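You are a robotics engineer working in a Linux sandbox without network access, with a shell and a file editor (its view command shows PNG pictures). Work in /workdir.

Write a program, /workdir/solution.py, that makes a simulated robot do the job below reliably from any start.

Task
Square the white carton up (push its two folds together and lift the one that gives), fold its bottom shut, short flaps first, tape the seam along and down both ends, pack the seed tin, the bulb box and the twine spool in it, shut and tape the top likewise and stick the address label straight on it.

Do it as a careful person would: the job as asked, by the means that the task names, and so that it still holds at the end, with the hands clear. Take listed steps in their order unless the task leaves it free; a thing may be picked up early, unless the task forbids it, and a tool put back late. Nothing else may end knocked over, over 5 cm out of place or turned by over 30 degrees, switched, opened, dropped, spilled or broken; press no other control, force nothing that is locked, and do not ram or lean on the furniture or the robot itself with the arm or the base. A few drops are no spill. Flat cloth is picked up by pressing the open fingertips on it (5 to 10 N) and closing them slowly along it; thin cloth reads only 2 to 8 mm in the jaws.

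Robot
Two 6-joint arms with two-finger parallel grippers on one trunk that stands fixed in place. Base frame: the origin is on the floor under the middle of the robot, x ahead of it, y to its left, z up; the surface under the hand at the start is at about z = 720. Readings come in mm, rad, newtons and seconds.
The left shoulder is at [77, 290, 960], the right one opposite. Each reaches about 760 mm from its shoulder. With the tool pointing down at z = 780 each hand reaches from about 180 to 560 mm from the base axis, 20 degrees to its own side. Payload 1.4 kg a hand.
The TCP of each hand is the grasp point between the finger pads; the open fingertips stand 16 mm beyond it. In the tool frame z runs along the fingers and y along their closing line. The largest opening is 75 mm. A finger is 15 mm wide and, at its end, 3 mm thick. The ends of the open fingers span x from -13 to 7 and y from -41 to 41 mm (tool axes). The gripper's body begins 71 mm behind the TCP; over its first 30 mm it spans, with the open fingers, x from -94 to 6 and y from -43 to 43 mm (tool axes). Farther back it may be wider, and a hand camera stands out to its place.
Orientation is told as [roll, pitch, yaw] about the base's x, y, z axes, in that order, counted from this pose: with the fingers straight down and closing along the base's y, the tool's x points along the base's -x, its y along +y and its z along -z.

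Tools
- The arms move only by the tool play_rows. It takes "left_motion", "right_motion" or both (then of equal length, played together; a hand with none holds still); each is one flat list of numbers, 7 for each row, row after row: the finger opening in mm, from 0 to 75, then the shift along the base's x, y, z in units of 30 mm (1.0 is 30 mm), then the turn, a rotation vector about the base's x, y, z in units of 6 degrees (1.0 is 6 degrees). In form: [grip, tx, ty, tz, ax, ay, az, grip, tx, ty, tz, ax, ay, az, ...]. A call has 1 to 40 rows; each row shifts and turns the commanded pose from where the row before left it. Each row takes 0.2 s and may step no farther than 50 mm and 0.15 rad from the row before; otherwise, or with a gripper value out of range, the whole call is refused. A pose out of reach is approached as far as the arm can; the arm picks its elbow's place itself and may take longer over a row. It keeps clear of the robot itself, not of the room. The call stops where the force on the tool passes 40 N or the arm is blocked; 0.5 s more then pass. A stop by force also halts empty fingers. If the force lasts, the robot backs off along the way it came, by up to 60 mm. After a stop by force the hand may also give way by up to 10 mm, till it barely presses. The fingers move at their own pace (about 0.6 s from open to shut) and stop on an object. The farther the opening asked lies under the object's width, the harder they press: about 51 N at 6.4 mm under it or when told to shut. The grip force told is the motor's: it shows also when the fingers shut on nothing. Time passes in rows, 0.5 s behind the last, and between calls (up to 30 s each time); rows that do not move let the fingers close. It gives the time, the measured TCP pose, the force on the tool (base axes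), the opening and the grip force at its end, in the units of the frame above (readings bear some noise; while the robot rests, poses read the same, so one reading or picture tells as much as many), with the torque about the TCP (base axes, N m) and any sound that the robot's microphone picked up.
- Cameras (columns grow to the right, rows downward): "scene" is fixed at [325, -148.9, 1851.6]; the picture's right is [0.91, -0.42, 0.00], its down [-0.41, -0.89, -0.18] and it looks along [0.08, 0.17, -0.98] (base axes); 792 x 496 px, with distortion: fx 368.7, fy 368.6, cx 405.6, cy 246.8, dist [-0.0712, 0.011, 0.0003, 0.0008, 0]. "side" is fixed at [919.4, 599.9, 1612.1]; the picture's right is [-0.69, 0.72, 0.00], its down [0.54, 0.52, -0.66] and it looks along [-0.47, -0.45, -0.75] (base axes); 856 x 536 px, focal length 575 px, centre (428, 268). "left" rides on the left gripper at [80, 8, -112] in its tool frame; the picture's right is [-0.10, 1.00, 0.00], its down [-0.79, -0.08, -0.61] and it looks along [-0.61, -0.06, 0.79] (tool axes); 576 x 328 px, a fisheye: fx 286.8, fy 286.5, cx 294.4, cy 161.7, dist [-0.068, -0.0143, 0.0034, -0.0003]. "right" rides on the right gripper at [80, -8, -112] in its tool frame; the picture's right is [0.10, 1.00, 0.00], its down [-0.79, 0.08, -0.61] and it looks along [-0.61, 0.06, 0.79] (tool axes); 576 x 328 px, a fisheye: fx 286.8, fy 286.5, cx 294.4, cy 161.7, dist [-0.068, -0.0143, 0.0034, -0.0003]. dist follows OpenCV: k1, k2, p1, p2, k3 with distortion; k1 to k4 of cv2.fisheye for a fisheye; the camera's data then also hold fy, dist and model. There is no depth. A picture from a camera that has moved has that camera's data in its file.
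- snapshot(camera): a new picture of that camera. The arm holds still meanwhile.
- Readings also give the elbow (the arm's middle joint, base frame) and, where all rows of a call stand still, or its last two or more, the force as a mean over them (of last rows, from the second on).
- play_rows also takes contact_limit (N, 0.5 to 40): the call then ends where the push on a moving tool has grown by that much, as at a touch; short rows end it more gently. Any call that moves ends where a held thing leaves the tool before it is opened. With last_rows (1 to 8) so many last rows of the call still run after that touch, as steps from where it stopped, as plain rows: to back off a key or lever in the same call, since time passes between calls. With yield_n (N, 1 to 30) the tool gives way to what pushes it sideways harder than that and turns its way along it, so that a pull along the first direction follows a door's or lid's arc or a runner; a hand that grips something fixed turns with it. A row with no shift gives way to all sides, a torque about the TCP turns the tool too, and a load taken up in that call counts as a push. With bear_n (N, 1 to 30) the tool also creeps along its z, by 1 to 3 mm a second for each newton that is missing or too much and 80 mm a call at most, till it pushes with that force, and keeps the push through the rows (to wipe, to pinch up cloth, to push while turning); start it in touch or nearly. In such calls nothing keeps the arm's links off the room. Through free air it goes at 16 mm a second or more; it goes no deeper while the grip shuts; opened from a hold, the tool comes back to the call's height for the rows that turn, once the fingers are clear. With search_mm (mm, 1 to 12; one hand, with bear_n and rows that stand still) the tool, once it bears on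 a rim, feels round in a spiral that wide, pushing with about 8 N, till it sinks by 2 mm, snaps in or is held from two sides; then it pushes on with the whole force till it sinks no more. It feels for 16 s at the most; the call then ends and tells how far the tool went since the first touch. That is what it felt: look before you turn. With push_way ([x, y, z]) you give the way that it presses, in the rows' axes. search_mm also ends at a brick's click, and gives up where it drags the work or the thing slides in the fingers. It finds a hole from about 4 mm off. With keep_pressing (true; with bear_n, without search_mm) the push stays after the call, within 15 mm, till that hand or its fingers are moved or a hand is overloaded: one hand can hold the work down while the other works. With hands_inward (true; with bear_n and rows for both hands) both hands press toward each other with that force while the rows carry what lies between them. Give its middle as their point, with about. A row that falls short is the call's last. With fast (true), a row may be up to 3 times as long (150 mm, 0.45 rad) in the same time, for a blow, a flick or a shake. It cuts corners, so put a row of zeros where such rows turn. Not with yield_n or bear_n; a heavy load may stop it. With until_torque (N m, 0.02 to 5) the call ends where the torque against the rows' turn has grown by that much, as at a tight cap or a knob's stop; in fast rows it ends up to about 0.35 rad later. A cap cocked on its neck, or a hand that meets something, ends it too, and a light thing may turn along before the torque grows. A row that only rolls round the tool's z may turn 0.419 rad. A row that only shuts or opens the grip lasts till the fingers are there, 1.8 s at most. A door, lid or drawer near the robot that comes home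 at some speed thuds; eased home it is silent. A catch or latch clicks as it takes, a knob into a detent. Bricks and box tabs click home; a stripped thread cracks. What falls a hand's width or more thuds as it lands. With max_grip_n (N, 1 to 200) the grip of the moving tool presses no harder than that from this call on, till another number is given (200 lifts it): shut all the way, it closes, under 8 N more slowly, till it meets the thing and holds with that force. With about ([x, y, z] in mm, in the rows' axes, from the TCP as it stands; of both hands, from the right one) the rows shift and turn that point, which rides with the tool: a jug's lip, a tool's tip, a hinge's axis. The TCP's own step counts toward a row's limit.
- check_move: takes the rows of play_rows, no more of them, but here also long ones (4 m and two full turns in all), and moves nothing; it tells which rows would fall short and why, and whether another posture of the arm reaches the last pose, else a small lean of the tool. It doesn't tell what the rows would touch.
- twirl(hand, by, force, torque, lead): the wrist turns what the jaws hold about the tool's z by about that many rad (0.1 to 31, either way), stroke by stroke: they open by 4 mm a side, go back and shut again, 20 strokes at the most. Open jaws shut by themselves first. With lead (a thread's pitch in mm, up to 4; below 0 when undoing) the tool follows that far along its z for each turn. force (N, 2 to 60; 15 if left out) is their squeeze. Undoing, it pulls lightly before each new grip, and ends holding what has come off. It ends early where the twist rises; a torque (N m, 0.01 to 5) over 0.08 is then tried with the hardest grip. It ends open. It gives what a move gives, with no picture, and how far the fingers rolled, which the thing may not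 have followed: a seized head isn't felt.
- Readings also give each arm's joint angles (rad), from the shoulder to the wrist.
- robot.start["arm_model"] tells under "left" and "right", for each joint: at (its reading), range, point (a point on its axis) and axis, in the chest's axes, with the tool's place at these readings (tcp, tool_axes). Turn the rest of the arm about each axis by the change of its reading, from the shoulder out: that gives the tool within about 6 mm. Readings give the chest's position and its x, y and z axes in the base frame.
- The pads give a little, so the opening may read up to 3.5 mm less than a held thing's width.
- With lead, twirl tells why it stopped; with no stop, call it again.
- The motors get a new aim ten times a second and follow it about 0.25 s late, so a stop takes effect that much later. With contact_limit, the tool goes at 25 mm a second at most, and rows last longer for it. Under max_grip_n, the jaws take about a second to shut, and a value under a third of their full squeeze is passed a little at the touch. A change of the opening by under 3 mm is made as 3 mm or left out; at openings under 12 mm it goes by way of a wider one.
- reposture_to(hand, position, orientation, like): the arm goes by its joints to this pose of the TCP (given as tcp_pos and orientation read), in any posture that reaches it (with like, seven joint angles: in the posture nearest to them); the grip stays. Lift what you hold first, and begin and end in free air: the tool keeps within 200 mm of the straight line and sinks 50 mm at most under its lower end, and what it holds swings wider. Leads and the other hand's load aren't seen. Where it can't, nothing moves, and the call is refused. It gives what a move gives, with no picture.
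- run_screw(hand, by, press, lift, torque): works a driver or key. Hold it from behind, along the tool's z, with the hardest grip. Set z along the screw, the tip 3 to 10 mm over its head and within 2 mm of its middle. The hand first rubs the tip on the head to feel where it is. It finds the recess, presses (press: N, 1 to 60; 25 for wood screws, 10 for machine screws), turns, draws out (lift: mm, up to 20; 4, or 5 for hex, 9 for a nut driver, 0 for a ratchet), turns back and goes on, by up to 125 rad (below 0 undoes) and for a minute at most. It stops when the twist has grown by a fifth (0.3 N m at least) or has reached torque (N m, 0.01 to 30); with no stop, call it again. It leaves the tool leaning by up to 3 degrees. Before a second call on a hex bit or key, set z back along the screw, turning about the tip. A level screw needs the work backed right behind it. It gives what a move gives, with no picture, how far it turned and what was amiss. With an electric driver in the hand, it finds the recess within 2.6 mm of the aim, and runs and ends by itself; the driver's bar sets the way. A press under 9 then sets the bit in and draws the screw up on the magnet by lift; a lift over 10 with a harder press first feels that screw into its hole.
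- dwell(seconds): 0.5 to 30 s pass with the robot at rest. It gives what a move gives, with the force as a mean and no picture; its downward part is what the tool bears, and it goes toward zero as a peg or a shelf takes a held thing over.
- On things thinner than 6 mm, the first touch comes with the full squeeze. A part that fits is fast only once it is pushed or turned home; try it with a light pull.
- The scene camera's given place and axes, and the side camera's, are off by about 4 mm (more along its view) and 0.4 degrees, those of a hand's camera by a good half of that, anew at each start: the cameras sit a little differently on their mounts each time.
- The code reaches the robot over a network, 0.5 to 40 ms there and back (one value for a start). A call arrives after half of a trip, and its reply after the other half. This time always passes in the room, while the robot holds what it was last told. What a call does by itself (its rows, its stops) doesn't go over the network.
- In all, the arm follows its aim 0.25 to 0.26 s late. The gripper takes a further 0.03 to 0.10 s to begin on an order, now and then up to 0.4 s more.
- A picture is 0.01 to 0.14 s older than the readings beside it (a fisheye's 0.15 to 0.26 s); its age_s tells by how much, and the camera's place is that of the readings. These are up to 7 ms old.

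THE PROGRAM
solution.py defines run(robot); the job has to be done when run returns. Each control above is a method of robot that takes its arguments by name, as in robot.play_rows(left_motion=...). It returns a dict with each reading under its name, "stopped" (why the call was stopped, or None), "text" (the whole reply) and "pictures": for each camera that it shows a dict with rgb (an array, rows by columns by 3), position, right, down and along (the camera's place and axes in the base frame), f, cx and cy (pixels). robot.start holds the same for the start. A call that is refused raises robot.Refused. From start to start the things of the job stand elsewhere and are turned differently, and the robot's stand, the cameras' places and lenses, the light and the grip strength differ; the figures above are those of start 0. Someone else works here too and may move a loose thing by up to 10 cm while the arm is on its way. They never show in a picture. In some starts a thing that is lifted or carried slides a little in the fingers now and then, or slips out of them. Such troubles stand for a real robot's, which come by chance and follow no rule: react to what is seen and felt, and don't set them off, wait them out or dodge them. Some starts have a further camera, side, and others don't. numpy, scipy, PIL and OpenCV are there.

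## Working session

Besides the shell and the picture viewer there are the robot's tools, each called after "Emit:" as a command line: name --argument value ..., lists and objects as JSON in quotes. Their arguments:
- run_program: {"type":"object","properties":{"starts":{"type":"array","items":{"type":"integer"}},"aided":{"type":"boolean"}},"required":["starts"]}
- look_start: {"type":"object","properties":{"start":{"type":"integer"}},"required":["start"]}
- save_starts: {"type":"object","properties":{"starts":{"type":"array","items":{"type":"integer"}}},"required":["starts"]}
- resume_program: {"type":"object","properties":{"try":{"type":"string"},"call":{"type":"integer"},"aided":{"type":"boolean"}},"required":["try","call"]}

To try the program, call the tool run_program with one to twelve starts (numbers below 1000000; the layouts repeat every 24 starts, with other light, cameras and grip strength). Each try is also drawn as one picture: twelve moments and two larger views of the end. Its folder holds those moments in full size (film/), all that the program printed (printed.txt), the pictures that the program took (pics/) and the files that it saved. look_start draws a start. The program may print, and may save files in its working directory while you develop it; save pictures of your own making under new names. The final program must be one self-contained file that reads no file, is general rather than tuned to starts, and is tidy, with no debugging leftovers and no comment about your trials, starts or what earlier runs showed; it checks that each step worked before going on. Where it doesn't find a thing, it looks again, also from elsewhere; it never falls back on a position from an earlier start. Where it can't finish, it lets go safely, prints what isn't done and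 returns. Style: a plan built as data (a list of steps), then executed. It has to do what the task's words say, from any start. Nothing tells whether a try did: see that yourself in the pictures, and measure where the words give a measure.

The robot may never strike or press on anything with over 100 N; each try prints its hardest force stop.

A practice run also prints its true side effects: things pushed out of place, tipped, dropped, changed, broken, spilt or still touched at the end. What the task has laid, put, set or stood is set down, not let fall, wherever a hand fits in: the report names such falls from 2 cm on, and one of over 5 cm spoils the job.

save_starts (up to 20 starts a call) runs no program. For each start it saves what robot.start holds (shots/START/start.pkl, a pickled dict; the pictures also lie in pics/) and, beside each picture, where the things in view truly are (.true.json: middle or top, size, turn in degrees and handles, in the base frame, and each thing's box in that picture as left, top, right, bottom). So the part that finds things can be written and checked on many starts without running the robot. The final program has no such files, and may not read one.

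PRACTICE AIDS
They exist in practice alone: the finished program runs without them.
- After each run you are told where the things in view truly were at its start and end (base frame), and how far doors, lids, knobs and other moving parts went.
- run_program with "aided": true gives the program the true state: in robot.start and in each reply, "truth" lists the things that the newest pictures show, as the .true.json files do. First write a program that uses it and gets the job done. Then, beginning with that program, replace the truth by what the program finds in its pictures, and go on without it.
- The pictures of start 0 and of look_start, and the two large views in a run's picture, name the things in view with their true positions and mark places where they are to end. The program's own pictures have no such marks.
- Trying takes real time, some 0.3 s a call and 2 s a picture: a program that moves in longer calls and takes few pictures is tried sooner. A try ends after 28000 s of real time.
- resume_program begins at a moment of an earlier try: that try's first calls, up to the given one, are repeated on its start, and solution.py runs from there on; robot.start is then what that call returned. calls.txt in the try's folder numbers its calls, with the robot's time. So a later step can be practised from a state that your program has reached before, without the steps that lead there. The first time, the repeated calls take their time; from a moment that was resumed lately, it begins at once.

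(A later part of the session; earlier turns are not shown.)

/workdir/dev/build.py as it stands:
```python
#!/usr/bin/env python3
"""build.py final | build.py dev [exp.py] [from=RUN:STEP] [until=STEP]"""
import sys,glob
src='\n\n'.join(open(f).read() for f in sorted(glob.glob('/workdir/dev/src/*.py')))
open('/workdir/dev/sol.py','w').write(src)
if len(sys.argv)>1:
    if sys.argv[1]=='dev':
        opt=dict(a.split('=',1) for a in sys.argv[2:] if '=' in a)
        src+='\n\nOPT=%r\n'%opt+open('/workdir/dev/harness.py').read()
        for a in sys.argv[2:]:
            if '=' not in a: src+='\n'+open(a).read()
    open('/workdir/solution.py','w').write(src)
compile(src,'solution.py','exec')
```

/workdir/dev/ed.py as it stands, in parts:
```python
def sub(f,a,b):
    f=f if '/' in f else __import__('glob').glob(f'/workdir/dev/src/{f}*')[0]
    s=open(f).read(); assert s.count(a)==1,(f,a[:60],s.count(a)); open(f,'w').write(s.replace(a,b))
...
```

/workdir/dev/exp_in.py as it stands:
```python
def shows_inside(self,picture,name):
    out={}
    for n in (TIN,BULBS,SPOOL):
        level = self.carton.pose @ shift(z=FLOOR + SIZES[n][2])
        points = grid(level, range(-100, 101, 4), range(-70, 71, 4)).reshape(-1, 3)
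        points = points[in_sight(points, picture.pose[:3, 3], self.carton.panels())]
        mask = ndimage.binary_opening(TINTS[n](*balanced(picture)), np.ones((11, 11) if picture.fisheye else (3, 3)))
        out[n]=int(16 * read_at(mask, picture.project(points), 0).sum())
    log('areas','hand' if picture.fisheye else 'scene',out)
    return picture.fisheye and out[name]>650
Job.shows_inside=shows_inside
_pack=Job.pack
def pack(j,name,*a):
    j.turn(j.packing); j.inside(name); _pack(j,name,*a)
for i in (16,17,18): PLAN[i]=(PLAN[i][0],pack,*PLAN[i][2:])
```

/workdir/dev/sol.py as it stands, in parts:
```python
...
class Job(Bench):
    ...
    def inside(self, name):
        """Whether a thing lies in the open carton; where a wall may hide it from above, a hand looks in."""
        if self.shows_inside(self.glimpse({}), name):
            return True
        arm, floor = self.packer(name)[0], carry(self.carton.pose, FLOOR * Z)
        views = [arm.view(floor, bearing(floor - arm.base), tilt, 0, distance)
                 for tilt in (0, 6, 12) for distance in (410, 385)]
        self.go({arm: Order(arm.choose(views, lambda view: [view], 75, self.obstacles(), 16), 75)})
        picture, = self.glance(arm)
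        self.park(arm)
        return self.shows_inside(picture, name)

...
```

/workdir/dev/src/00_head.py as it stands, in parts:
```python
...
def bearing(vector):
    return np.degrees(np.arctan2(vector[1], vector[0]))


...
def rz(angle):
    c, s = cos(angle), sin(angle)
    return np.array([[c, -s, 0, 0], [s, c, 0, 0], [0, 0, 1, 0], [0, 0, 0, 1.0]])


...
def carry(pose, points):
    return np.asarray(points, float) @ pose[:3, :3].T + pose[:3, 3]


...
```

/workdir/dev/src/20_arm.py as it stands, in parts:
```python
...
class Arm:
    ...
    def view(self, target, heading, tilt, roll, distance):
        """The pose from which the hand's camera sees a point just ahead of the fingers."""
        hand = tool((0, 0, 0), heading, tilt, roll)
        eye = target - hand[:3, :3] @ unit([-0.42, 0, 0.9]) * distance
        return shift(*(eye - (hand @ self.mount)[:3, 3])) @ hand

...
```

```bash
cd /workdir/dev; sed -n 280,586p src/55_steps.py
```

```text
                  and self.left.ease([p @ shift(z=z) @ g for z in (0, 65) for g in (CARRYING, TAPING)], 60, FIXED) > 8]
        places.sort(key=lambda p: not picture.shows(carry(p, outline(GUN))))
        for without in ((GUN,), (GUN, SPOOL)):
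            rooms = [gap(moved(p, stuffing(GUN)), keep_free + self.around(*without)) for p in places]
            self.gun_park = places[np.argmax(np.minimum(rooms, 45))]
            if max(rooms) > 25:
                break
        if SPOOL in without:
            self.shift_thing(self.left, SPOOL, keep_free + [block(self.gun_park, (-310, 20), (-25, 120), (0, 60))])

    def return_gun(self):
        self.ready_gun(CARRYING)
        self.grip_gun(CARRYING)
        self.lift(self.left, GUN, CARRYING)
        blocks = self.around() + (self.carton.panels() if self.carton else [])
        home = self.left.choose([shift(y=y) @ self.homes[GUN] for y in (0, 15, 30)],
                                lambda p: [p @ CARRYING], 50, blocks, 10)
        self.set_down(self.left, GUN, home, CARRYING)
        self.park()
        if not close(self.homes[GUN] @ shift(-141, 50), self.see(GUN) @ shift(-141, 50), 42, 20):
            raise Failed("the tape gun is not back in its place")

    # ---- opening the carton

    def slide(self, start, end, spots, height, inward, tilt, force, above=70.0):
        """Slide what lies at one pose to another, with the shut fingertips pressed on two spots of it."""
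        def hands(part, up=0.0, press=0.0, drag=0.0):
            here, ahead = between(start, end, part), between(start, end, part + 0.01)
            return {arm: Order(tool(carry(here, spot) + (height + up) * Z, -arm.side * inward, tilt), 0,
                               press * (drag * unit(carry(ahead, spot) - carry(here, spot)) - Z))
                    for arm, spot in zip(self.arms, spots)}
        self.go(hands(0, above))
        self.move({**hands(0, 15), "speed": 70}, {**hands(0, -2), "speed": 25}, {**hands(0, 0, force), "rows": 3})
        beyond = 1 + 6 / norm(carry(end, spots) - carry(start, spots), axis=1).max()
        self.move(*(hands(part, 0, force, 0.35) for part in np.linspace(0.01, beyond, 5)), speed=40)
        self.move(hands(1), hands(1, 60))
        self.park()

    def place_flat(self):
        """Slide the lying carton to where both hands can open it; if it is a little open, that presses it flat."""
        rim = np.c_[FLAT_POINTS[~FLAT_LINES], np.zeros((~FLAT_LINES).sum())]
        for stroke in range(7):
            flat, corner = self.see_lying()
            if close(flat, self.flat_goal, 12 + 2 * stroke + corner / 2, 4 + stroke / 2):
                return flat, corner
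            turn = np.clip(difference(flat, self.flat_goal)[5], -55, 55)

            def room(*poses):
                return min(gap(moved(between(a, b, part), rim), self.around())
                           for a, b in zip(poses, poses[1:]) for part in np.linspace(0.1, 1, 10))
            yaw, goal = bearing(flat[:, 0]), self.flat_goal[:2, 3]
            ends = [on_table(x, y, yaw + part * turn) for part in (1, 0.3) for x, y in
                    [goal, *product((500, 470, 440), goal[1] + np.array([0, 30, -30, 60]))]]
            end = max(ends, key=lambda pose: min(12, room(flat, pose, self.flat_goal)))
            spots = [carry(rz(-yaw - difference(flat, end)[5] / 2), [0, 95 * arm.side, 0]) for arm in self.arms]
            self.flat, self.carton = between(flat, end, 0.7), None
            self.slide(flat, end, spots, 8, 28, 25, 4 + stroke / 2, 70 + WIDTH * sin(corner))
        raise Failed("the flat carton would not slide to its place")

    def pin_down(self, flat):
        """Slip the left fingertips onto the narrow rim by which the lower layer sticks out, and press it down.

        Tell at what height they rest on the bare table.
        """
        left = self.left
        table = self.touch(left, pin(flat, -140, 0), 10)
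        self.move({left: pin(flat, -140, 0)})
        hover = table + 8
        for _ in range(5):
            self.move({left: pin(flat, -160, hover + 6)}, {left: pin(flat, -154, hover)},
                      {left: pin(flat, -131, hover)}, speed=30)
            self.settle(left)
            self.move({left: pin(flat, -118, hover)}, speed=12)
            too_low = left.tip[2] < TABLE + table + 4.3
            self.move({left: Order(pin(flat, -117, table + 3), push=-10 * Z), "rows": 4})
            if not too_low and -0.7 < left.tip[2] - TABLE - table < 5.5:
                return TABLE + table
            hover += 1 if left.tip[2] < TABLE + table + 5.5 else -1
            self.move({left: pin(flat, -121, hover + 8)}, speed=30)
        raise Failed("the fingers missed the rim of the lower layer")

    def square_up(self):
        """Hold the lower layer down, push the fold that gives toward the other and lift it to well past square."""
        left, right = self.arms
        flat, start = self.see_lying()
        if start > 68:
            return
        if not close(flat, self.flat_goal, 30 + start / 2, 9 + start / 6):
            flat, start = self.place_flat()
        inward = -flat[:3, 0]
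        right.point = np.array([0, -35, FINGERTIP])

        def behind(back, up):
            return shift(*-back * inward + up * Z) @ hook(flat, start)

        def lifted(angle, force):
            return {right: Order(hook(flat, angle), push=force * inward), "speed": np.clip(angle, 25, 70)}
        self.go({left: Order(pin(flat, -145, 60), 0), right: Order(behind(14, 80), 70)})
        table = self.pin_down(flat)
        self.move({right: behind(14, 8)}, {right: Order(behind(12, 1), push=-2 * Z), "rows": 4}, speed=70)
        self.move({left: Order(pin(flat, -117, 4), push=flat[:3, :3] @ (2, 2, -17)),
                   right: Order(behind(-2, 1), push=6 * inward - Z), "rows": 6})
        if left.tip[2] < table - 0.8 - self.failures / 2:
            raise Failed("the fingers slipped off the rim of the lower layer")
        forces = {7: 6, 18: 6, 32: 4, 50: 3, 72: 2, 95: 2, 117: 2, 139: 2}
        self.move(*(lifted(angle, force) for angle, force in forces.items() if angle > start))
        self.move(*(lifted(angle, 0) for angle in (123, 107, 91, 75)))
        self.move({right: shift(z=70) @ hook(flat, 72)},
                  {left: pin(flat, -135, 15), "speed": 60}, {left: pin(flat, -160, 70)})
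        right.unload()
        self.carton = lying_carton(flat, 79)
        self.park()
        if self.see_lying()[1] < 68:
            raise Failed("the carton did not open")

    def grip_short_flaps(self, carton, leans):
        self.go({arm: Order(short_pinch(carton, arm, leans[arm], 48), 40) for arm in self.arms})
        self.move({arm: short_pinch(carton, arm, leans[arm]) for arm in self.arms}, speed=60)
        self.shut(25, *self.arms)
        self.check_flaps(*self.arms)
        for arm in self.arms:
            arm.load = (self.weight / 2, Z * 100)

    @staticmethod
    def check_flaps(*arms):
        if any(not 0.8 < arm.width < 9 for arm in arms):
            raise Failed("a flap is not in the fingers")

    def bring(self, poses, leans, speed=55.0):
        legs = [{arm: short_pinch(Carton(pose), arm, leans[arm]) for arm in self.arms} for pose in poses]
        self.move(*legs, speed=speed)
        self.carton = self.carton._replace(pose=poses[-1])

    def release_short_flaps(self, pose, leans):
        for arm in self.arms:
            arm.unload()
        self.bring([pose], leans, 30)
        self.move({**{arm: Order(grip=50) for arm in self.arms}, "rows": 3},
                  {arm: short_pinch(Carton(pose), arm, leans[arm], 48) for arm in self.arms})
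        self.park()

    def stand_up(self):
        """Tip the lying carton onto its top flaps, by its short bottom flaps."""
        lying = self.see_carton()
        if lying.pose[2, 2] > 0.5:
            return
        foot = lying.wall(LEFT)[:3, 3]
        start, end = on_table(*foot[:2], bearing(lying.pose[:, 0])), on_table(465, 10, 90)

        def tipped(angle, up=6):
            return between(start, end, angle / 90) @ shift(z=76 * cos(angle) + 127 * sin(angle) + up) @ rx(angle - 90)
        leans = dict.fromkeys(self.arms, -30)
        self.grip_short_flaps(lying, leans)
        self.outcomes = [lying, Carton(tipped(90, -1), 87)]
        self.bring([tipped(angle) for angle in (0, 15, 30, 48)] + [tipped(48, 0)], leans)
        for arm in self.arms:
            leans[arm] = 20
            self.move({arm: Order(grip=25), "rows": 3}, {arm: short_pinch(Carton(tipped(48, 0)), arm, 20)}, speed=100)
            self.shut(25, arm)
        self.bring([tipped(angle) for angle in (60, 75, 90)], leans)
        self.release_short_flaps(tipped(90, -1), leans)
        if self.see_carton().pose[2, 2] < 0.5:
            raise Failed("the carton fell back on its side")

    def turn(self, place):
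        """Take the standing carton to a place by its short flaps."""
        for stroke in range(6):
            carton = self.see_carton()
            goal = shift(z=carton.pose[2, 3] - TABLE) @ place
            if close(carton.pose, goal, 16 + stroke, 4 + stroke / 2):
                return
            for part in (1, 0.6, 0.35):
                way = [shift(z=6) @ between(carton.pose, goal, part * step) for step in np.linspace(0, 1, 6)]

                def path(arm, lean):
                    return [short_pinch(Carton(pose), arm, lean, out) for pose in way for out in (0, 48)]
                leans = {arm: arm.choose((20, 32, 8, 44, -5, 55, -18, -30), lambda lean: path(arm, lean), 40,
                                         FIXED + self.around()) for arm in self.arms}
                if min(arm.ease(path(arm, leans[arm]), 40, FIXED) for arm in self.arms) > 5:
                    break
            self.grip_short_flaps(carton, leans)
            self.outcomes = [carton, carton._replace(pose=shift(z=-6) @ way[-1])]
            self.bring(way, leans)
            self.release_short_flaps(shift(z=-6) @ way[-1], leans)
        raise Failed("the carton would not come to its place")

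    # ---- folding

    def roll_flap(self, arm, index, grips, peak, rest, out, midway=()):
        """Crease a flap by turning it between the finger pads, which loads the carton with no push."""
        carton, start = self.carton, self.carton.flaps[index]

        def hand(grip, angle, out=0.0):
            return pinch(carton, index, angle, *grip, out)
        grip = arm.choose(grips, lambda g: [hand(g, start, out), hand(g, start), hand(g, peak / 2), hand(g, peak),
                                            hand(g, rest, out)], 24, FIXED + self.around(), 9)
        self.go({arm: Order(hand(grip, start, out), 40)})
        self.move({arm: hand(grip, start)}, speed=60)
        self.shut(40, arm)
        self.check_flaps(arm)
        legs = [{arm: Order(hand(grip, angle), push=-2 * Z), "speed": 65} for angle in np.linspace(start, peak, 7)[1:]]
        self.move(*legs[:4])
        if norm(arm.lag) > 17:
            self.move(*legs[2::-1], {arm: hand(grip, start)}, {arm: Order(grip=40), "rows": 3},
                      {arm: hand(grip, start, out)})
            raise Failed("a flap jams")
        self.move(*midway, *legs[4:])
        self.move({arm: hand(grip, (peak + rest) / 2)}, {arm: hand(grip, rest)}, {arm: Order(grip=22), "rows": 3},
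                  {arm: hand(grip, rest, out)}, speed=85)
        self.carton = carton.folded({index: rest})

    def crease_short_flaps(self):
        self.turn(self.folding)
        for index, heading in ((RIGHT, 90), (LEFT, -90)):     # a long flap that leans inward is in the way
            if self.carton.flaps[index] > (-1.5 if self.failures else 1.5):
                self.roll_flap(self.right, index, [(0, heading, lean, 45) for lean in (25, 35, 15, 45)], -16, -3, 55)
                self.park()
                self.see_carton()
        for index, along, heading, leans in ((FAR, -10, -90, (35, 45, 25)), (NEAR, 0, 90, (25, 35, 15))):
            if self.carton.flaps[index] < 12:
                self.roll_flap(self.left, index, [(along, heading, lean, 40) for lean in leans], 47, 22, 55)
        self.park()
        if min(self.see_carton().flaps[:4:2]) < 10:
            raise Failed("a short flap took no crease")

    def press_flaps(self, fingers, peak, rest):
        """Press creased flaps far down, so that they spring back less; the hands' pushes on the carton cancel.

        For each arm, fingers has its flap, the place along it, the hand's heading and roll, and its least tilt.
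        Without a flap of its own, the left hand braces the left wall.
        """
        carton, flaps = self.see_carton(), {arm: finger[0] for arm, finger in fingers.items()}
        start, extra = min(carton.flaps[index] for index in flaps.values()), dict.fromkeys(fingers, 0.0)
        if start > rest - 8:
            return

        def hands(angle, up=0.0, share=1.0):
            orders = {}
            for arm, (index, along, turn, roll, least) in fingers.items():
                point, push = flap_push(carton, index, angle, np.interp(angle, (55, 85), (60, 51)), along)
                hand = tool(point + up * Z, bearing(carton.pose[:, 0]) + turn, np.clip(105 - angle, least, 53), roll)
                orders[arm] = Order(hand, 0, share * (push + extra[arm] * unit(push)))
            brace = carton.wall(LEFT) @ tool((3 + up / 1.5, -5, 38 + up), 180, 60)
            return {self.left: Order(brace, 0, orders[self.right].push * [-1, -1, 0]), **orders}
        self.go(hands(start - 14, 45))
        self.move(hands(start - 14), {**hands(start + 2), "speed": 40})
        for angle in np.arange(peak, start + 6, -12)[::-1]:
            for _ in range(3):
                self.move(hands(angle), speed=40)
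                behind = {arm: -arm.lag @ carton.flap(index, angle)[:3, 0] for arm, index in flaps.items()}
                extra = {arm: np.clip(extra[arm] + 0.12 * behind[arm], -2.5, 3) for arm in flaps}
                if max(behind.values()) < 6:
                    break
        self.move(*(hands(angle, share=0) for angle in (rest + 25, rest + 5, rest - 15)), hands(rest - 15, 50, 0))
        self.carton = carton.folded(dict.fromkeys(flaps.values(), rest))
        self.park()
        if min(np.take(self.see_carton().flaps, list(flaps.values()))) < rest - 12:
            raise Failed("the flaps spring up too far")

    def press_short_flaps(self):
        self.press_flaps({self.left: (FAR, 0, 250, 15, 30), self.right: (NEAR, 0, 0, 0, 28)}, 108, 55)

    def tuck_short_flaps(self):
        """Hold both short flaps down with the open left hand, and lay the right long flap over them."""
        left, right = self.arms
        carton = self.see_carton()
        heading, (far_rest, _, near_rest) = bearing(carton.pose[:, 0]), carton.flaps[:3]
        if min(far_rest, near_rest) > 68 and carton.flaps[RIGHT] > 17:
            return

        def near(angle, up=0.0):
            point, push = flap_push(carton, NEAR, angle, 45, -5)
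            return Order(tool(point + up * Z, heading + 5, 55), 0, 0.8 * push)

        def far(angle, reach=56, up=0.0):
            point, push = flap_push(carton, FAR, angle, reach, 5)
            return Order(tool(point + up * Z, heading - 90, 32) @ shift(y=-39), 75, 0.8 * push)
        left.point = np.array([0, 39, FINGERTIP])
        self.go({left: far(far_rest - 10, up=35), right: near(near_rest - 10, 35)})
        self.move({right: near(near_rest - 10)}, {right: near(72)}, {right: near(87)}, speed=50)
        self.move({left: far(far_rest - 8)}, {left: far(68, 61)}, {left: far(79, 66)}, speed=40)
        self.settle(left, within=3)
        self.move({left: far(93, 67)}, speed=25)
        left.unload()
        self.move({right: near(70).to}, {right: shift(*-110 * carton.pose[:3, 0]) @ near(70, 30).to})
        self.glimpse({FAR: 86, NEAR: 86})
        if min(self.carton.flaps[:4:2]) < 70 or abs((inverse(carton.pose) @ self.carton.pose)[0, 3]) > 14:
            raise Failed("a short flap slipped past the fingers")
        self.carton = carton.folded({FAR: 88, NEAR: 88})
        self.roll_flap(right, RIGHT, [(-76, 90, lean, 42) for lean in (70, 64, 58)], 66, 31, 70,
                       [{left: shift(z=up) @ left.goal @ shift(z=-60)} for up in (0, 50)])
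        self.park()
        flaps = self.see_carton().flaps
        if min(flaps[FAR], flaps[NEAR]) < 65 or flaps[RIGHT] < 18:
            raise Failed("the short flaps did not stay down")

    def fold_long_flaps(self):
        """Press the right long flap down, crease the left one, and press both flat, so that they stay as a low roof."""
        finger = {self.right: (RIGHT, 5, 0, 0, 53)}
        if self.carton.flaps[LEFT] < 22:
            self.press_flaps(finger, 93, 46)
            self.roll_flap(self.right, LEFT, [(72, -90, lean, 48) for lean in (70, 62, 54, 46)], 70, 36, 90)
            self.park()
            if self.see_carton().flaps[LEFT] < 22:
                raise Failed("the left long flap took no crease")
        self.press_flaps({self.left: (LEFT, -20, -90, 0, 50), **finger}, 93, 46)
```

```bash
cd /workdir/dev; cat ed.py; python3 - <<'E'
from ed import *
sub('55','''        views = [arm.view(floor, bearing(floor - arm.base), tilt, 0, distance)
                 for tilt in (0, 6, 12) for distance in (410, 385)]
''','''        heading = bearing(floor - arm.base)
        views = [arm.view(floor + carry(rz(heading), [beyond, 0, 0]), heading, tilt, 0, distance)
                 for beyond in (90, 60, 30, 0) for tilt in (0, 6, 12) for distance in (410, 385)]
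''')
E
grep -n "def choose" -A14 src/20_arm.py; grep -n "def carry" -A5 src/00_head.py; python3 build.py dev exp_in.py from=109_start158:16 until=19 retry=3
```

```text
def sub(f,a,b):
    f=f if '/' in f else __import__('glob').glob(f'/workdir/dev/src/{f}*')[0]
    s=open(f).read(); assert s.count(a)==1,(f,a[:60],s.count(a)); open(f,'w').write(s.replace(a,b))
def between(f,a,b,new):
    f=f if '/' in f else __import__('glob').glob(f'/workdir/dev/src/{f}*')[0]
    s=open(f).read(); assert s.count(a)==1,(f,a[:60],s.count(a)); i=s.index(a); k=s.index(b,i+1) if b else len(s); open(f,'w').write(s[:i]+new+s[k:])
162:    def choose(self, options, poses, opening, blocks, enough=14):
163-        """The first option whose poses come easily enough, or else the easiest."""
164-        best = (-np.inf, None)
165-        for option in options:
166-            best = max(best, (self.ease(poses(option), opening, blocks), option), key=lambda pair: pair[0])
167-            if best[0] >= enough:
168-                break
169-        if best[0] < -18:
170-            raise Failed(f"the {self.name} hand has no reach or no room")
171-        return best[1]
172-
173-    def route(self, end, opening, blocks, other):
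174-        """Eleven sets of joint angles that lead to others, clear of blocks and the other arm."""
175-        chance = np.random.default_rng(0)
176-
102:def carry(pose, points):
103-    return np.asarray(points, float) @ pose[:3, :3].T + pose[:3, 3]
104-
105-
106-def on_table(x, y, yaw):
107-    return shift(x, y, TABLE) @ rz(yaw)
```

Emit:
resume_program --try "109_start158" --call 400 --aided true

```text
start 158: the program ran to its end; ended at 1342 s after 202 calls; force stops 0; side effects: none; picture: runs/111_start158/film.png
truly, at the start (base frame, mm): white carton middle [491.0, 154.0, 722.0], turned -73.0 degrees; seed tin middle [431.0, -195.0, 734.0], turned -176.0 degrees; white carton inside top [449.0, 141.0, 798.0], turned -73.0 degrees; bulb box middle [476.0, -299.0, 740.0], turned 103.0 degrees; twine spool middle [468.0, 534.0, 740.0], turned 74.0 degrees; address label middle [591.0, -242.0, 795.0], turned -105.0 degrees; white carton back bottom flap middle [449.0, -15.0, 731.0], turned to 0.0 degrees (shut 90.0, open 0.0); white carton right wall middle [543.0, -19.0, 724.0], turned to 2.0 degrees (shut 90.0, open 0.0); white carton back wall middle [534.0, 10.0, 731.0], turned to 178.0 degrees (shut 90.0, open 0.0); white carton front bottom flap middle [406.0, 129.0, 722.0], turned to 0.0 degrees (shut 90.0, open 0.0); white carton left bottom flap middle [401.0, 159.0, 728.0], turned to 0.0 degrees (shut 90.0, open 0.0); label feeder middle [617.0, -248.0, 757.0], turned -105.0 degrees; white carton right top flap middle [624.0, 6.0, 724.0], turned to -0.0 degrees (shut 90.0, open 0.0); white carton back top flap middle [619.0, 36.0, 731.0], turned to 0.0 degrees (shut 90.0, open 0.0); white carton left wall middle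 [483.0, 183.0, 728.0], turned to 2.0 degrees (shut 90.0, open 0.0); red tape gun middle [577.0, 402.0, 749.0], turned 6.0 degrees
truly, at the end (base frame, mm): white carton middle [493.0, -79.0, 772.0], turned -140.0 degrees; seed tin middle [451.0, 38.0, 741.0], turned 42.0 degrees; white carton inside top [443.0, -20.0, 728.0], turned -140.0 degrees; bulb box middle [504.0, -26.0, 747.0], turned -142.0 degrees; twine spool middle [419.0, -61.0, 747.0], turned 55.0 degrees; address label middle [591.0, -242.0, 795.0], turned -105.0 degrees
truly, parts that move: white carton back bottom flap turns from 90 (shut) to 0 (open) degrees: 0 at the start, 0 to 90.2 on the way, 90.1 at the end; white carton right wall turns from 90 (shut) to 0 (open) degrees: 2 at the start, 2 to 89.7 on the way, 89.7 at the end; white carton back wall turns from 90 (shut) to 0 (open) degrees: 178 at the start, 90.3 to 178 on the way, 90.3 at the end; white carton front bottom flap turns from 90 (shut) to 0 (open) degrees: 0 at the start, 0 to 90.2 on the way, 90.1 at the end; white carton left bottom flap turns from 90 (shut) to 0 (open) degrees: 0 at the start, 0 to 89.9 on the way, 89.8 at the end; white carton right top flap turns from 90 (shut) to 0 (open) degrees: -0 at the start, -1.5 to 1.1 on the way, -1.5 at the end; white carton back top flap turns from 90 (shut) to 0 (open) degrees: 0 at the start, -0.2 to 0 on the way, -0.2 at the end; white carton left wall turns from 90 (shut) to 0 (open) degrees: 2 at the start, 2 to 89.7 on the way, 89.7 at the end
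Trying to pack the bulb box: stopped in row 6 (right hand): the held thing left the tool; the commanded pose is now the measured one.
Trying to pack the bulb box: a finger came down on the bulb box.
```

```bash
cd /workdir/runs/111_start158; grep -n areas log.txt; ls pics | tail -30; cat printed.txt
```

```text
5:[412 901s] areas scene {'seed tin': 0, 'bulb box': 0, 'twine spool': 0}
6:[417 927s] areas hand {'seed tin': 0, 'bulb box': 0, 'twine spool': 0}
11:[437 972s] areas scene {'seed tin': 0, 'bulb box': 0, 'twine spool': 0}
12:[442 988s] areas hand {'seed tin': 2768, 'bulb box': 0, 'twine spool': 0}
17:[445 989s] areas scene {'seed tin': 0, 'bulb box': 0, 'twine spool': 0}
18:[450 1011s] areas hand {'seed tin': 2896, 'bulb box': 0, 'twine spool': 0}
26:[475 1051s] areas scene {'seed tin': 0, 'bulb box': 0, 'twine spool': 0}
27:[480 1073s] areas hand {'seed tin': 2688, 'bulb box': 0, 'twine spool': 0}
31:[482 1073s] areas scene {'seed tin': 0, 'bulb box': 0, 'twine spool': 0}
32:[487 1095s] areas hand {'seed tin': 3024, 'bulb box': 0, 'twine spool': 0}
39:[503 1111s] areas scene {'seed tin': 0, 'bulb box': 0, 'twine spool': 0}
40:[508 1133s] areas hand {'seed tin': 3168, 'bulb box': 0, 'twine spool': 0}
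44:[510 1133s] areas scene {'seed tin': 0, 'bulb box': 0, 'twine spool': 0}
45:[515 1155s] areas hand {'seed tin': 2768, 'bulb box': 0, 'twine spool': 0}
51:[563 1242s] areas scene {'seed tin': 0, 'bulb box': 4592, 'twine spool': 80}
52:[568 1258s] areas hand {'seed tin': 2784, 'bulb box': 3632, 'twine spool': 0}
57:[571 1260s] areas scene {'seed tin': 0, 'bulb box': 4512, 'twine spool': 64}
58:[576 1281s] areas hand {'seed tin': 0, 'bulb box': 2176, 'twine spool': 0}
63:[596 1326s] areas scene {'seed tin': 0, 'bulb box': 4480, 'twine spool': 3024}
64:[601 1341s] areas hand {'seed tin': 0, 'bulb box': 1888, 'twine spool': 2256}
580_right.json
580_right.png
583_right.json
583_right.png
596_scene.json
596_scene.png
597_scene.json
597_scene.png
600_right.json
600_right.png
617_scene.json
617_scene.png
620_right.json
620_right.png
624_scene.json
624_scene.png
625_scene.json
625_scene.png
628_left.json
628_left.png
631_scene.json
631_scene.png
632_scene.json
632_scene.png
635_left.json
635_left.png
650_scene.json
650_scene.png
653_left.json
653_left.png
Trying to pack the bulb box: stopped in row 6 (right hand): the held thing left the tool; the commanded pose is now the measured one.
Trying to pack the bulb box: a finger came down on the bulb box.
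```

```bash
cd /workdir/runs/111_start158; python3 -c "
from PIL import Image
fs=['pics/635_left.png','pics/653_left.png','pics/620_right.png']
ims=[Image.open(f).convert('RGB') for f in fs]
W=Image.new('RGB',(576*3,328))
for i,m in enumerate(ims): W.paste(m,(576*i,0))
W.save('/workdir/v/a.png')"; cat log.txt | sed -n 18,50p | cut -c1-200
```

```text
[450 1011s] areas hand {'seed tin': 2896, 'bulb box': 0, 'twine spool': 0}
[450 1011s] inside False bulb box [ 471. -299.  740.] y103.0 seed tin [448.  39. 741.] y42.0 twine spool [403. 460. 740.] y136.0
[451 1011s] carton [440. -20.] 40.0 c 90 [-2  2  1 -2] [61] | inside [440. -20. 728.] y-140.0
[452 1011s] see [ 475. -299.] 102 | bulb box [ 471. -299.  740.] y103.0
[462 1036s] STOP stopped in row 6 (right hand): the held thing left the tool; the commanded pose is now the measured one
[464 1037s] TROUBLE stopped in row 6 (right hand): the held thing left the tool; the commanded pose is now the ['pack:2297', 'pack:2040', 'pick:1398', 'lift:1377', 'move:597']
[474 1051s] carton [440. -20.] 40.0 c 90 [-2  2  1 -2] [61] | inside [440. -20. 728.] y-140.0
[475 1051s] carton [440. -20.] 40.0 c 90 [-2  2  1 -2] [61] | inside [440. -20. 728.] y-140.0
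[475 1051s] areas scene {'seed tin': 0, 'bulb box': 0, 'twine spool': 0}
[480 1073s] areas hand {'seed tin': 2688, 'bulb box': 0, 'twine spool': 0}
[480 1073s] inside False bulb box [ 467. -301.  740.] y104.0 seed tin [448.  39. 741.] y42.0 twine spool [403. 460. 740.] y136.0
[481 1073s] carton [440. -20.] 40.0 c 90 [-2  2  1 -2] [60] | inside [440. -20. 728.] y-140.0
[482 1073s] carton [440. -20.] 40.0 c 90 [-2  2  1 -2] [61] | inside [440. -20. 728.] y-140.0
[482 1073s] areas scene {'seed tin': 0, 'bulb box': 0, 'twine spool': 0}
[487 1095s] areas hand {'seed tin': 3024, 'bulb box': 0, 'twine spool': 0}
[487 1095s] inside False bulb box [ 467. -301.  740.] y104.0 seed tin [448.  39. 741.] y42.0 twine spool [403. 460. 740.] y136.0
[488 1095s] see [ 470. -300.] 105 | bulb box [ 467. -301.  740.] y104.0
[489 1095s] see [ 470. -301.] -75 | bulb box [ 467. -301.  740.] y104.0
[495 1104s] TROUBLE a finger came down on the bulb box ['pack:2297', 'pack:2040', 'pick:1397', 'close_on:1360']
[502 1111s] carton [440. -20.] 40.0 c 90 [-2  2  1 -2] [60] | inside [440. -20. 728.] y-140.0
[503 1111s] carton [440. -20.] 40.0 c 90 [-2  2  1 -2] [60] | inside [440. -20. 728.] y-140.0
[503 1111s] areas scene {'seed tin': 0, 'bulb box': 0, 'twine spool': 0}
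[508 1133s] areas hand {'seed tin': 3168, 'bulb box': 0, 'twine spool': 0}
[508 1133s] inside False bulb box [ 479. -244.  740.] y104.0 seed tin [448.  39. 741.] y42.0 twine spool [403. 460. 740.] y136.0
[509 1133s] carton [440. -20.] 40.0 c 90 [-2  2  1 -2] [61] | inside [440. -20. 728.] y-140.0
[510 1133s] carton [440. -20.] 40.0 c 90 [-2  2  1 -2] [60] | inside [440. -20. 728.] y-140.0
[510 1133s] areas scene {'seed tin': 0, 'bulb box': 0, 'twine spool': 0}
[515 1155s] areas hand {'seed tin': 2768, 'bulb box': 0, 'twine spool': 0}
[515 1155s] inside False bulb box [ 479. -244.  740.] y104.0 seed tin [448.  39. 741.] y42.0 twine spool [403. 460. 740.] y136.0
[526 1164s] see [ 474. -245.] 105 | bulb box [ 479. -244.  740.] y104.0
[542 1201s] see [ 406. -340.] 89 | bulb box [ 402. -340.  740.] y-90.0
[543 1201s] see [ 406. -340.] 89 | bulb box [ 402. -340.  740.] y-90.0
[563 1242s] carton [440. -20.] 40.4 c 90 [-2  2  0 -2] [61] | inside [440. -20. 728.] y-140.0
```

View /workdir/v/a.png

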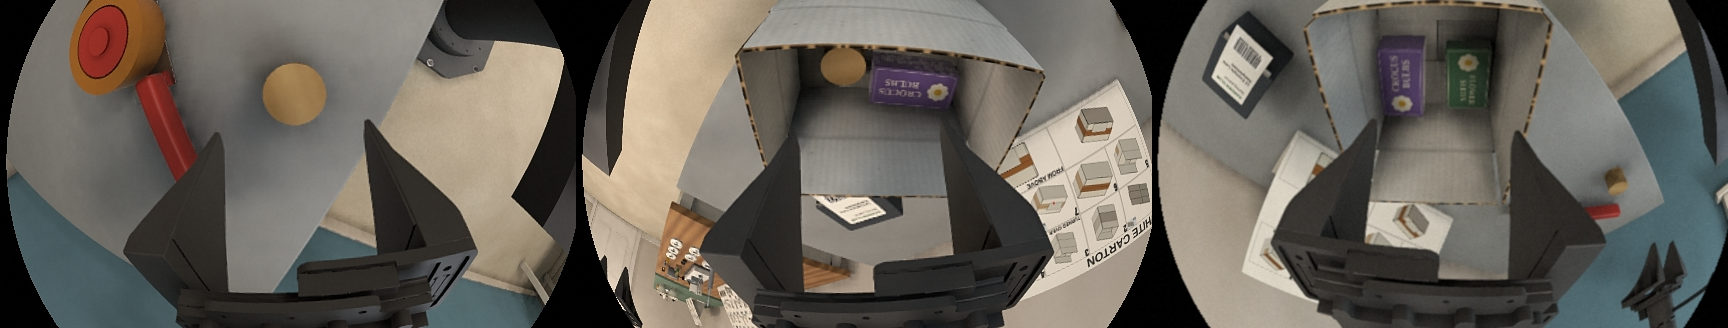

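```bash
cd /workdir/dev; python3 build.py final; awk 'length>120' ../solution.py | wc -l; wc -l ../solution.py; python3 -m pyflakes ../solution.py 2>&1 | head; cat dry.py; nproc
```

```text
0
2141 ../solution.py
python3.13: No module named pyflakes
"""dry.py starts... [steps=a:b]: ideal robot, looks return the expected state; prints thin margins and clearances"""
import sys; sys.path.insert(0,'/workdir/dev')
import sol as S, numpy as np, time, traceback
from sol import *
from lay import layout
import pickle, collections
opt=dict(a.split('=') for a in sys.argv[1:] if '=' in a); lo,hi=map(int,opt.get('steps','0:99').split(':'))
def one(s):
    L=layout(s); d=pickle.load(open(f'/workdir/shots/{s}/start.pkl','rb')); notes=collections.OrderedDict(); clock=[0]
    if L['gun'][0,3]>1500: L['gun']=on_table(600,300,5)
    class Rb: start=d
    class J(Job):
        def move(self,*legs,speed=150.,**o):
            moving=[a for a in self.arms if any(a in l for l in legs)]; clock[0]+=.5
            f=sys._getframe(1)
            while f.f_code.co_name in('travel','go','shut','park'): f=f.f_back
            for l in legs:
                q0={a:a.aim for a in self.arms}; clock[0]+=.2*len(self.stages(moving,[l],speed))
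                for a in self.arms: a.joints=a.aim; a.width=a.grip or self.w
                if not lo<=self.k<hi: continue
                def note(what,v): k=(self.k,f.f_code.co_name,f.f_lineno,what); notes[k]=min(notes.get(k,99),v)
                for u in (.33,.67,1):
                    sh={a:a.shape(q0[a]+(a.aim-q0[a])*u,a.grip) for a in self.arms}
                    if (g:=apart(*sh.values()))<8: note('apart',round(g))
                    for a in moving:
                        for n,b in [('board',self.board),('body',FIXED[1:])]+[(n,solids(n,p)) for n,p in self.things.items()]:
                            if (g:=gap(sh[a],b))<6 and not(n==f.f_locals.get('name')): note(a.name[0]+':'+n,round(g))
                        if (g:=gap(sh[a][:62],FIXED[:1]))<8: note(a.name[0]+':table',round(g))
                for a in moving:
                    if (m:=a.joints_for(a.goal)[1])<.03: note(a.name[0]+':m'+str(np.argmin(np.r_[np.minimum(a.aim-JOINT_LOW,JOINT_HIGH-a.aim),m+1e-3])+1),round(float(m),2))
        def wait(self,*a): clock[0]+=.5
        def send(self,*a): pass
        def settle(self,*a,**k): clock[0]+=3
        def scene(self): return Picture(d['pictures']['scene'])
        def see_hub(self): return np.full(9,38.)
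        def roll_on(self,*l): self.move(*l); self.heard='rip'
        def glance(self,*a): return [None]
        def see_lying(self): return self.flat,self.carton.corner if self.carton else 0
        def see_flat(self): return self.flat
        def see_carton(self): self.carton,self.outcomes=(self.outcomes or [self.carton])[-1],[]; self.carton=self.carton._replace(corner=88 if self.carton.pose[2,2]>.5 else 79); return self.carton
        def glimpse(self,f): self.carton=self.carton.folded(f)
        def see(self,n): return self.things[n]
        def close_on(self,arm,name,grasp,width,force): self.w=width; Job.close_on(self,arm,name,grasp,width,force); self.w=width
        def check_flaps(self,*a): pass
        def slide(self,a,b,*r):
            Job.slide(self,a,b,*r)
            if not self.carton:
                rim=np.c_[FLAT_POINTS,np.zeros(len(FLAT_POINTS))]; g=min(gap(moved(between(a,b,u),rim),self.around()) for u in np.linspace(.1,1,10))
                self.flat=b; notes[(self.k,'slide',len(notes),'gap')]=round(g)
        def shift_thing(self,arm,name,k): Job.shift_thing(self,arm,name,k); notes[(self.k,'shifted',0,name)]=self.things[name][:2,3].round().tolist()
    exec(open('/workdir/dev/dry_extra.py').read(),globals(),dict(J=J))
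    j=J(Rb); j.flat=L['flat']; j.w=3; S.find_thing=lambda p,n:j.things[n]
    for a in j.arms: a.aim=a.joints=PARKED; a.sent=a.links(PARKED)[6]
    j.things={TIN:L['tin'],BULBS:L['bulb'],SPOOL:L['spool'],GUN:L['gun']@shift(141,-50),LABEL:L['label']@rz(90),FEEDER:L['label']@rz(90)@shift(26)}
    j.board=find_board(Picture(d['pictures']['scene']),j.flat); t=time.time()
    for j.k,(what,step,*args) in list(enumerate(PLAN))[2:hi]:
        try: step(j,*args)
        except Failed as e: notes[(j.k,'FAILED',traceback.extract_tb(e.__traceback__)[1].lineno,what)]=str(e); break
    print('start',s,f'{clock[0]:.0f}s cpu {time.time()-t:.0f}s goal y',j.flipping is not None and [round(p[1,3]) for p in (j.flat_goal,j.folding,j.flipping,j.packing)],'|',*[f'{k[0]}.{k[1]}:{k[2]} {k[3]} {v};' for k,v in notes.items() if k[0]>=lo or k[1]=='FAILED'],flush=True)
if __name__=='__main__':
    from multiprocessing import Pool
    ss=[int(a) for a in sys.argv[1:] if '=' not in a] or range(24)
    Pool(2).map(one,ss,1)
2
```

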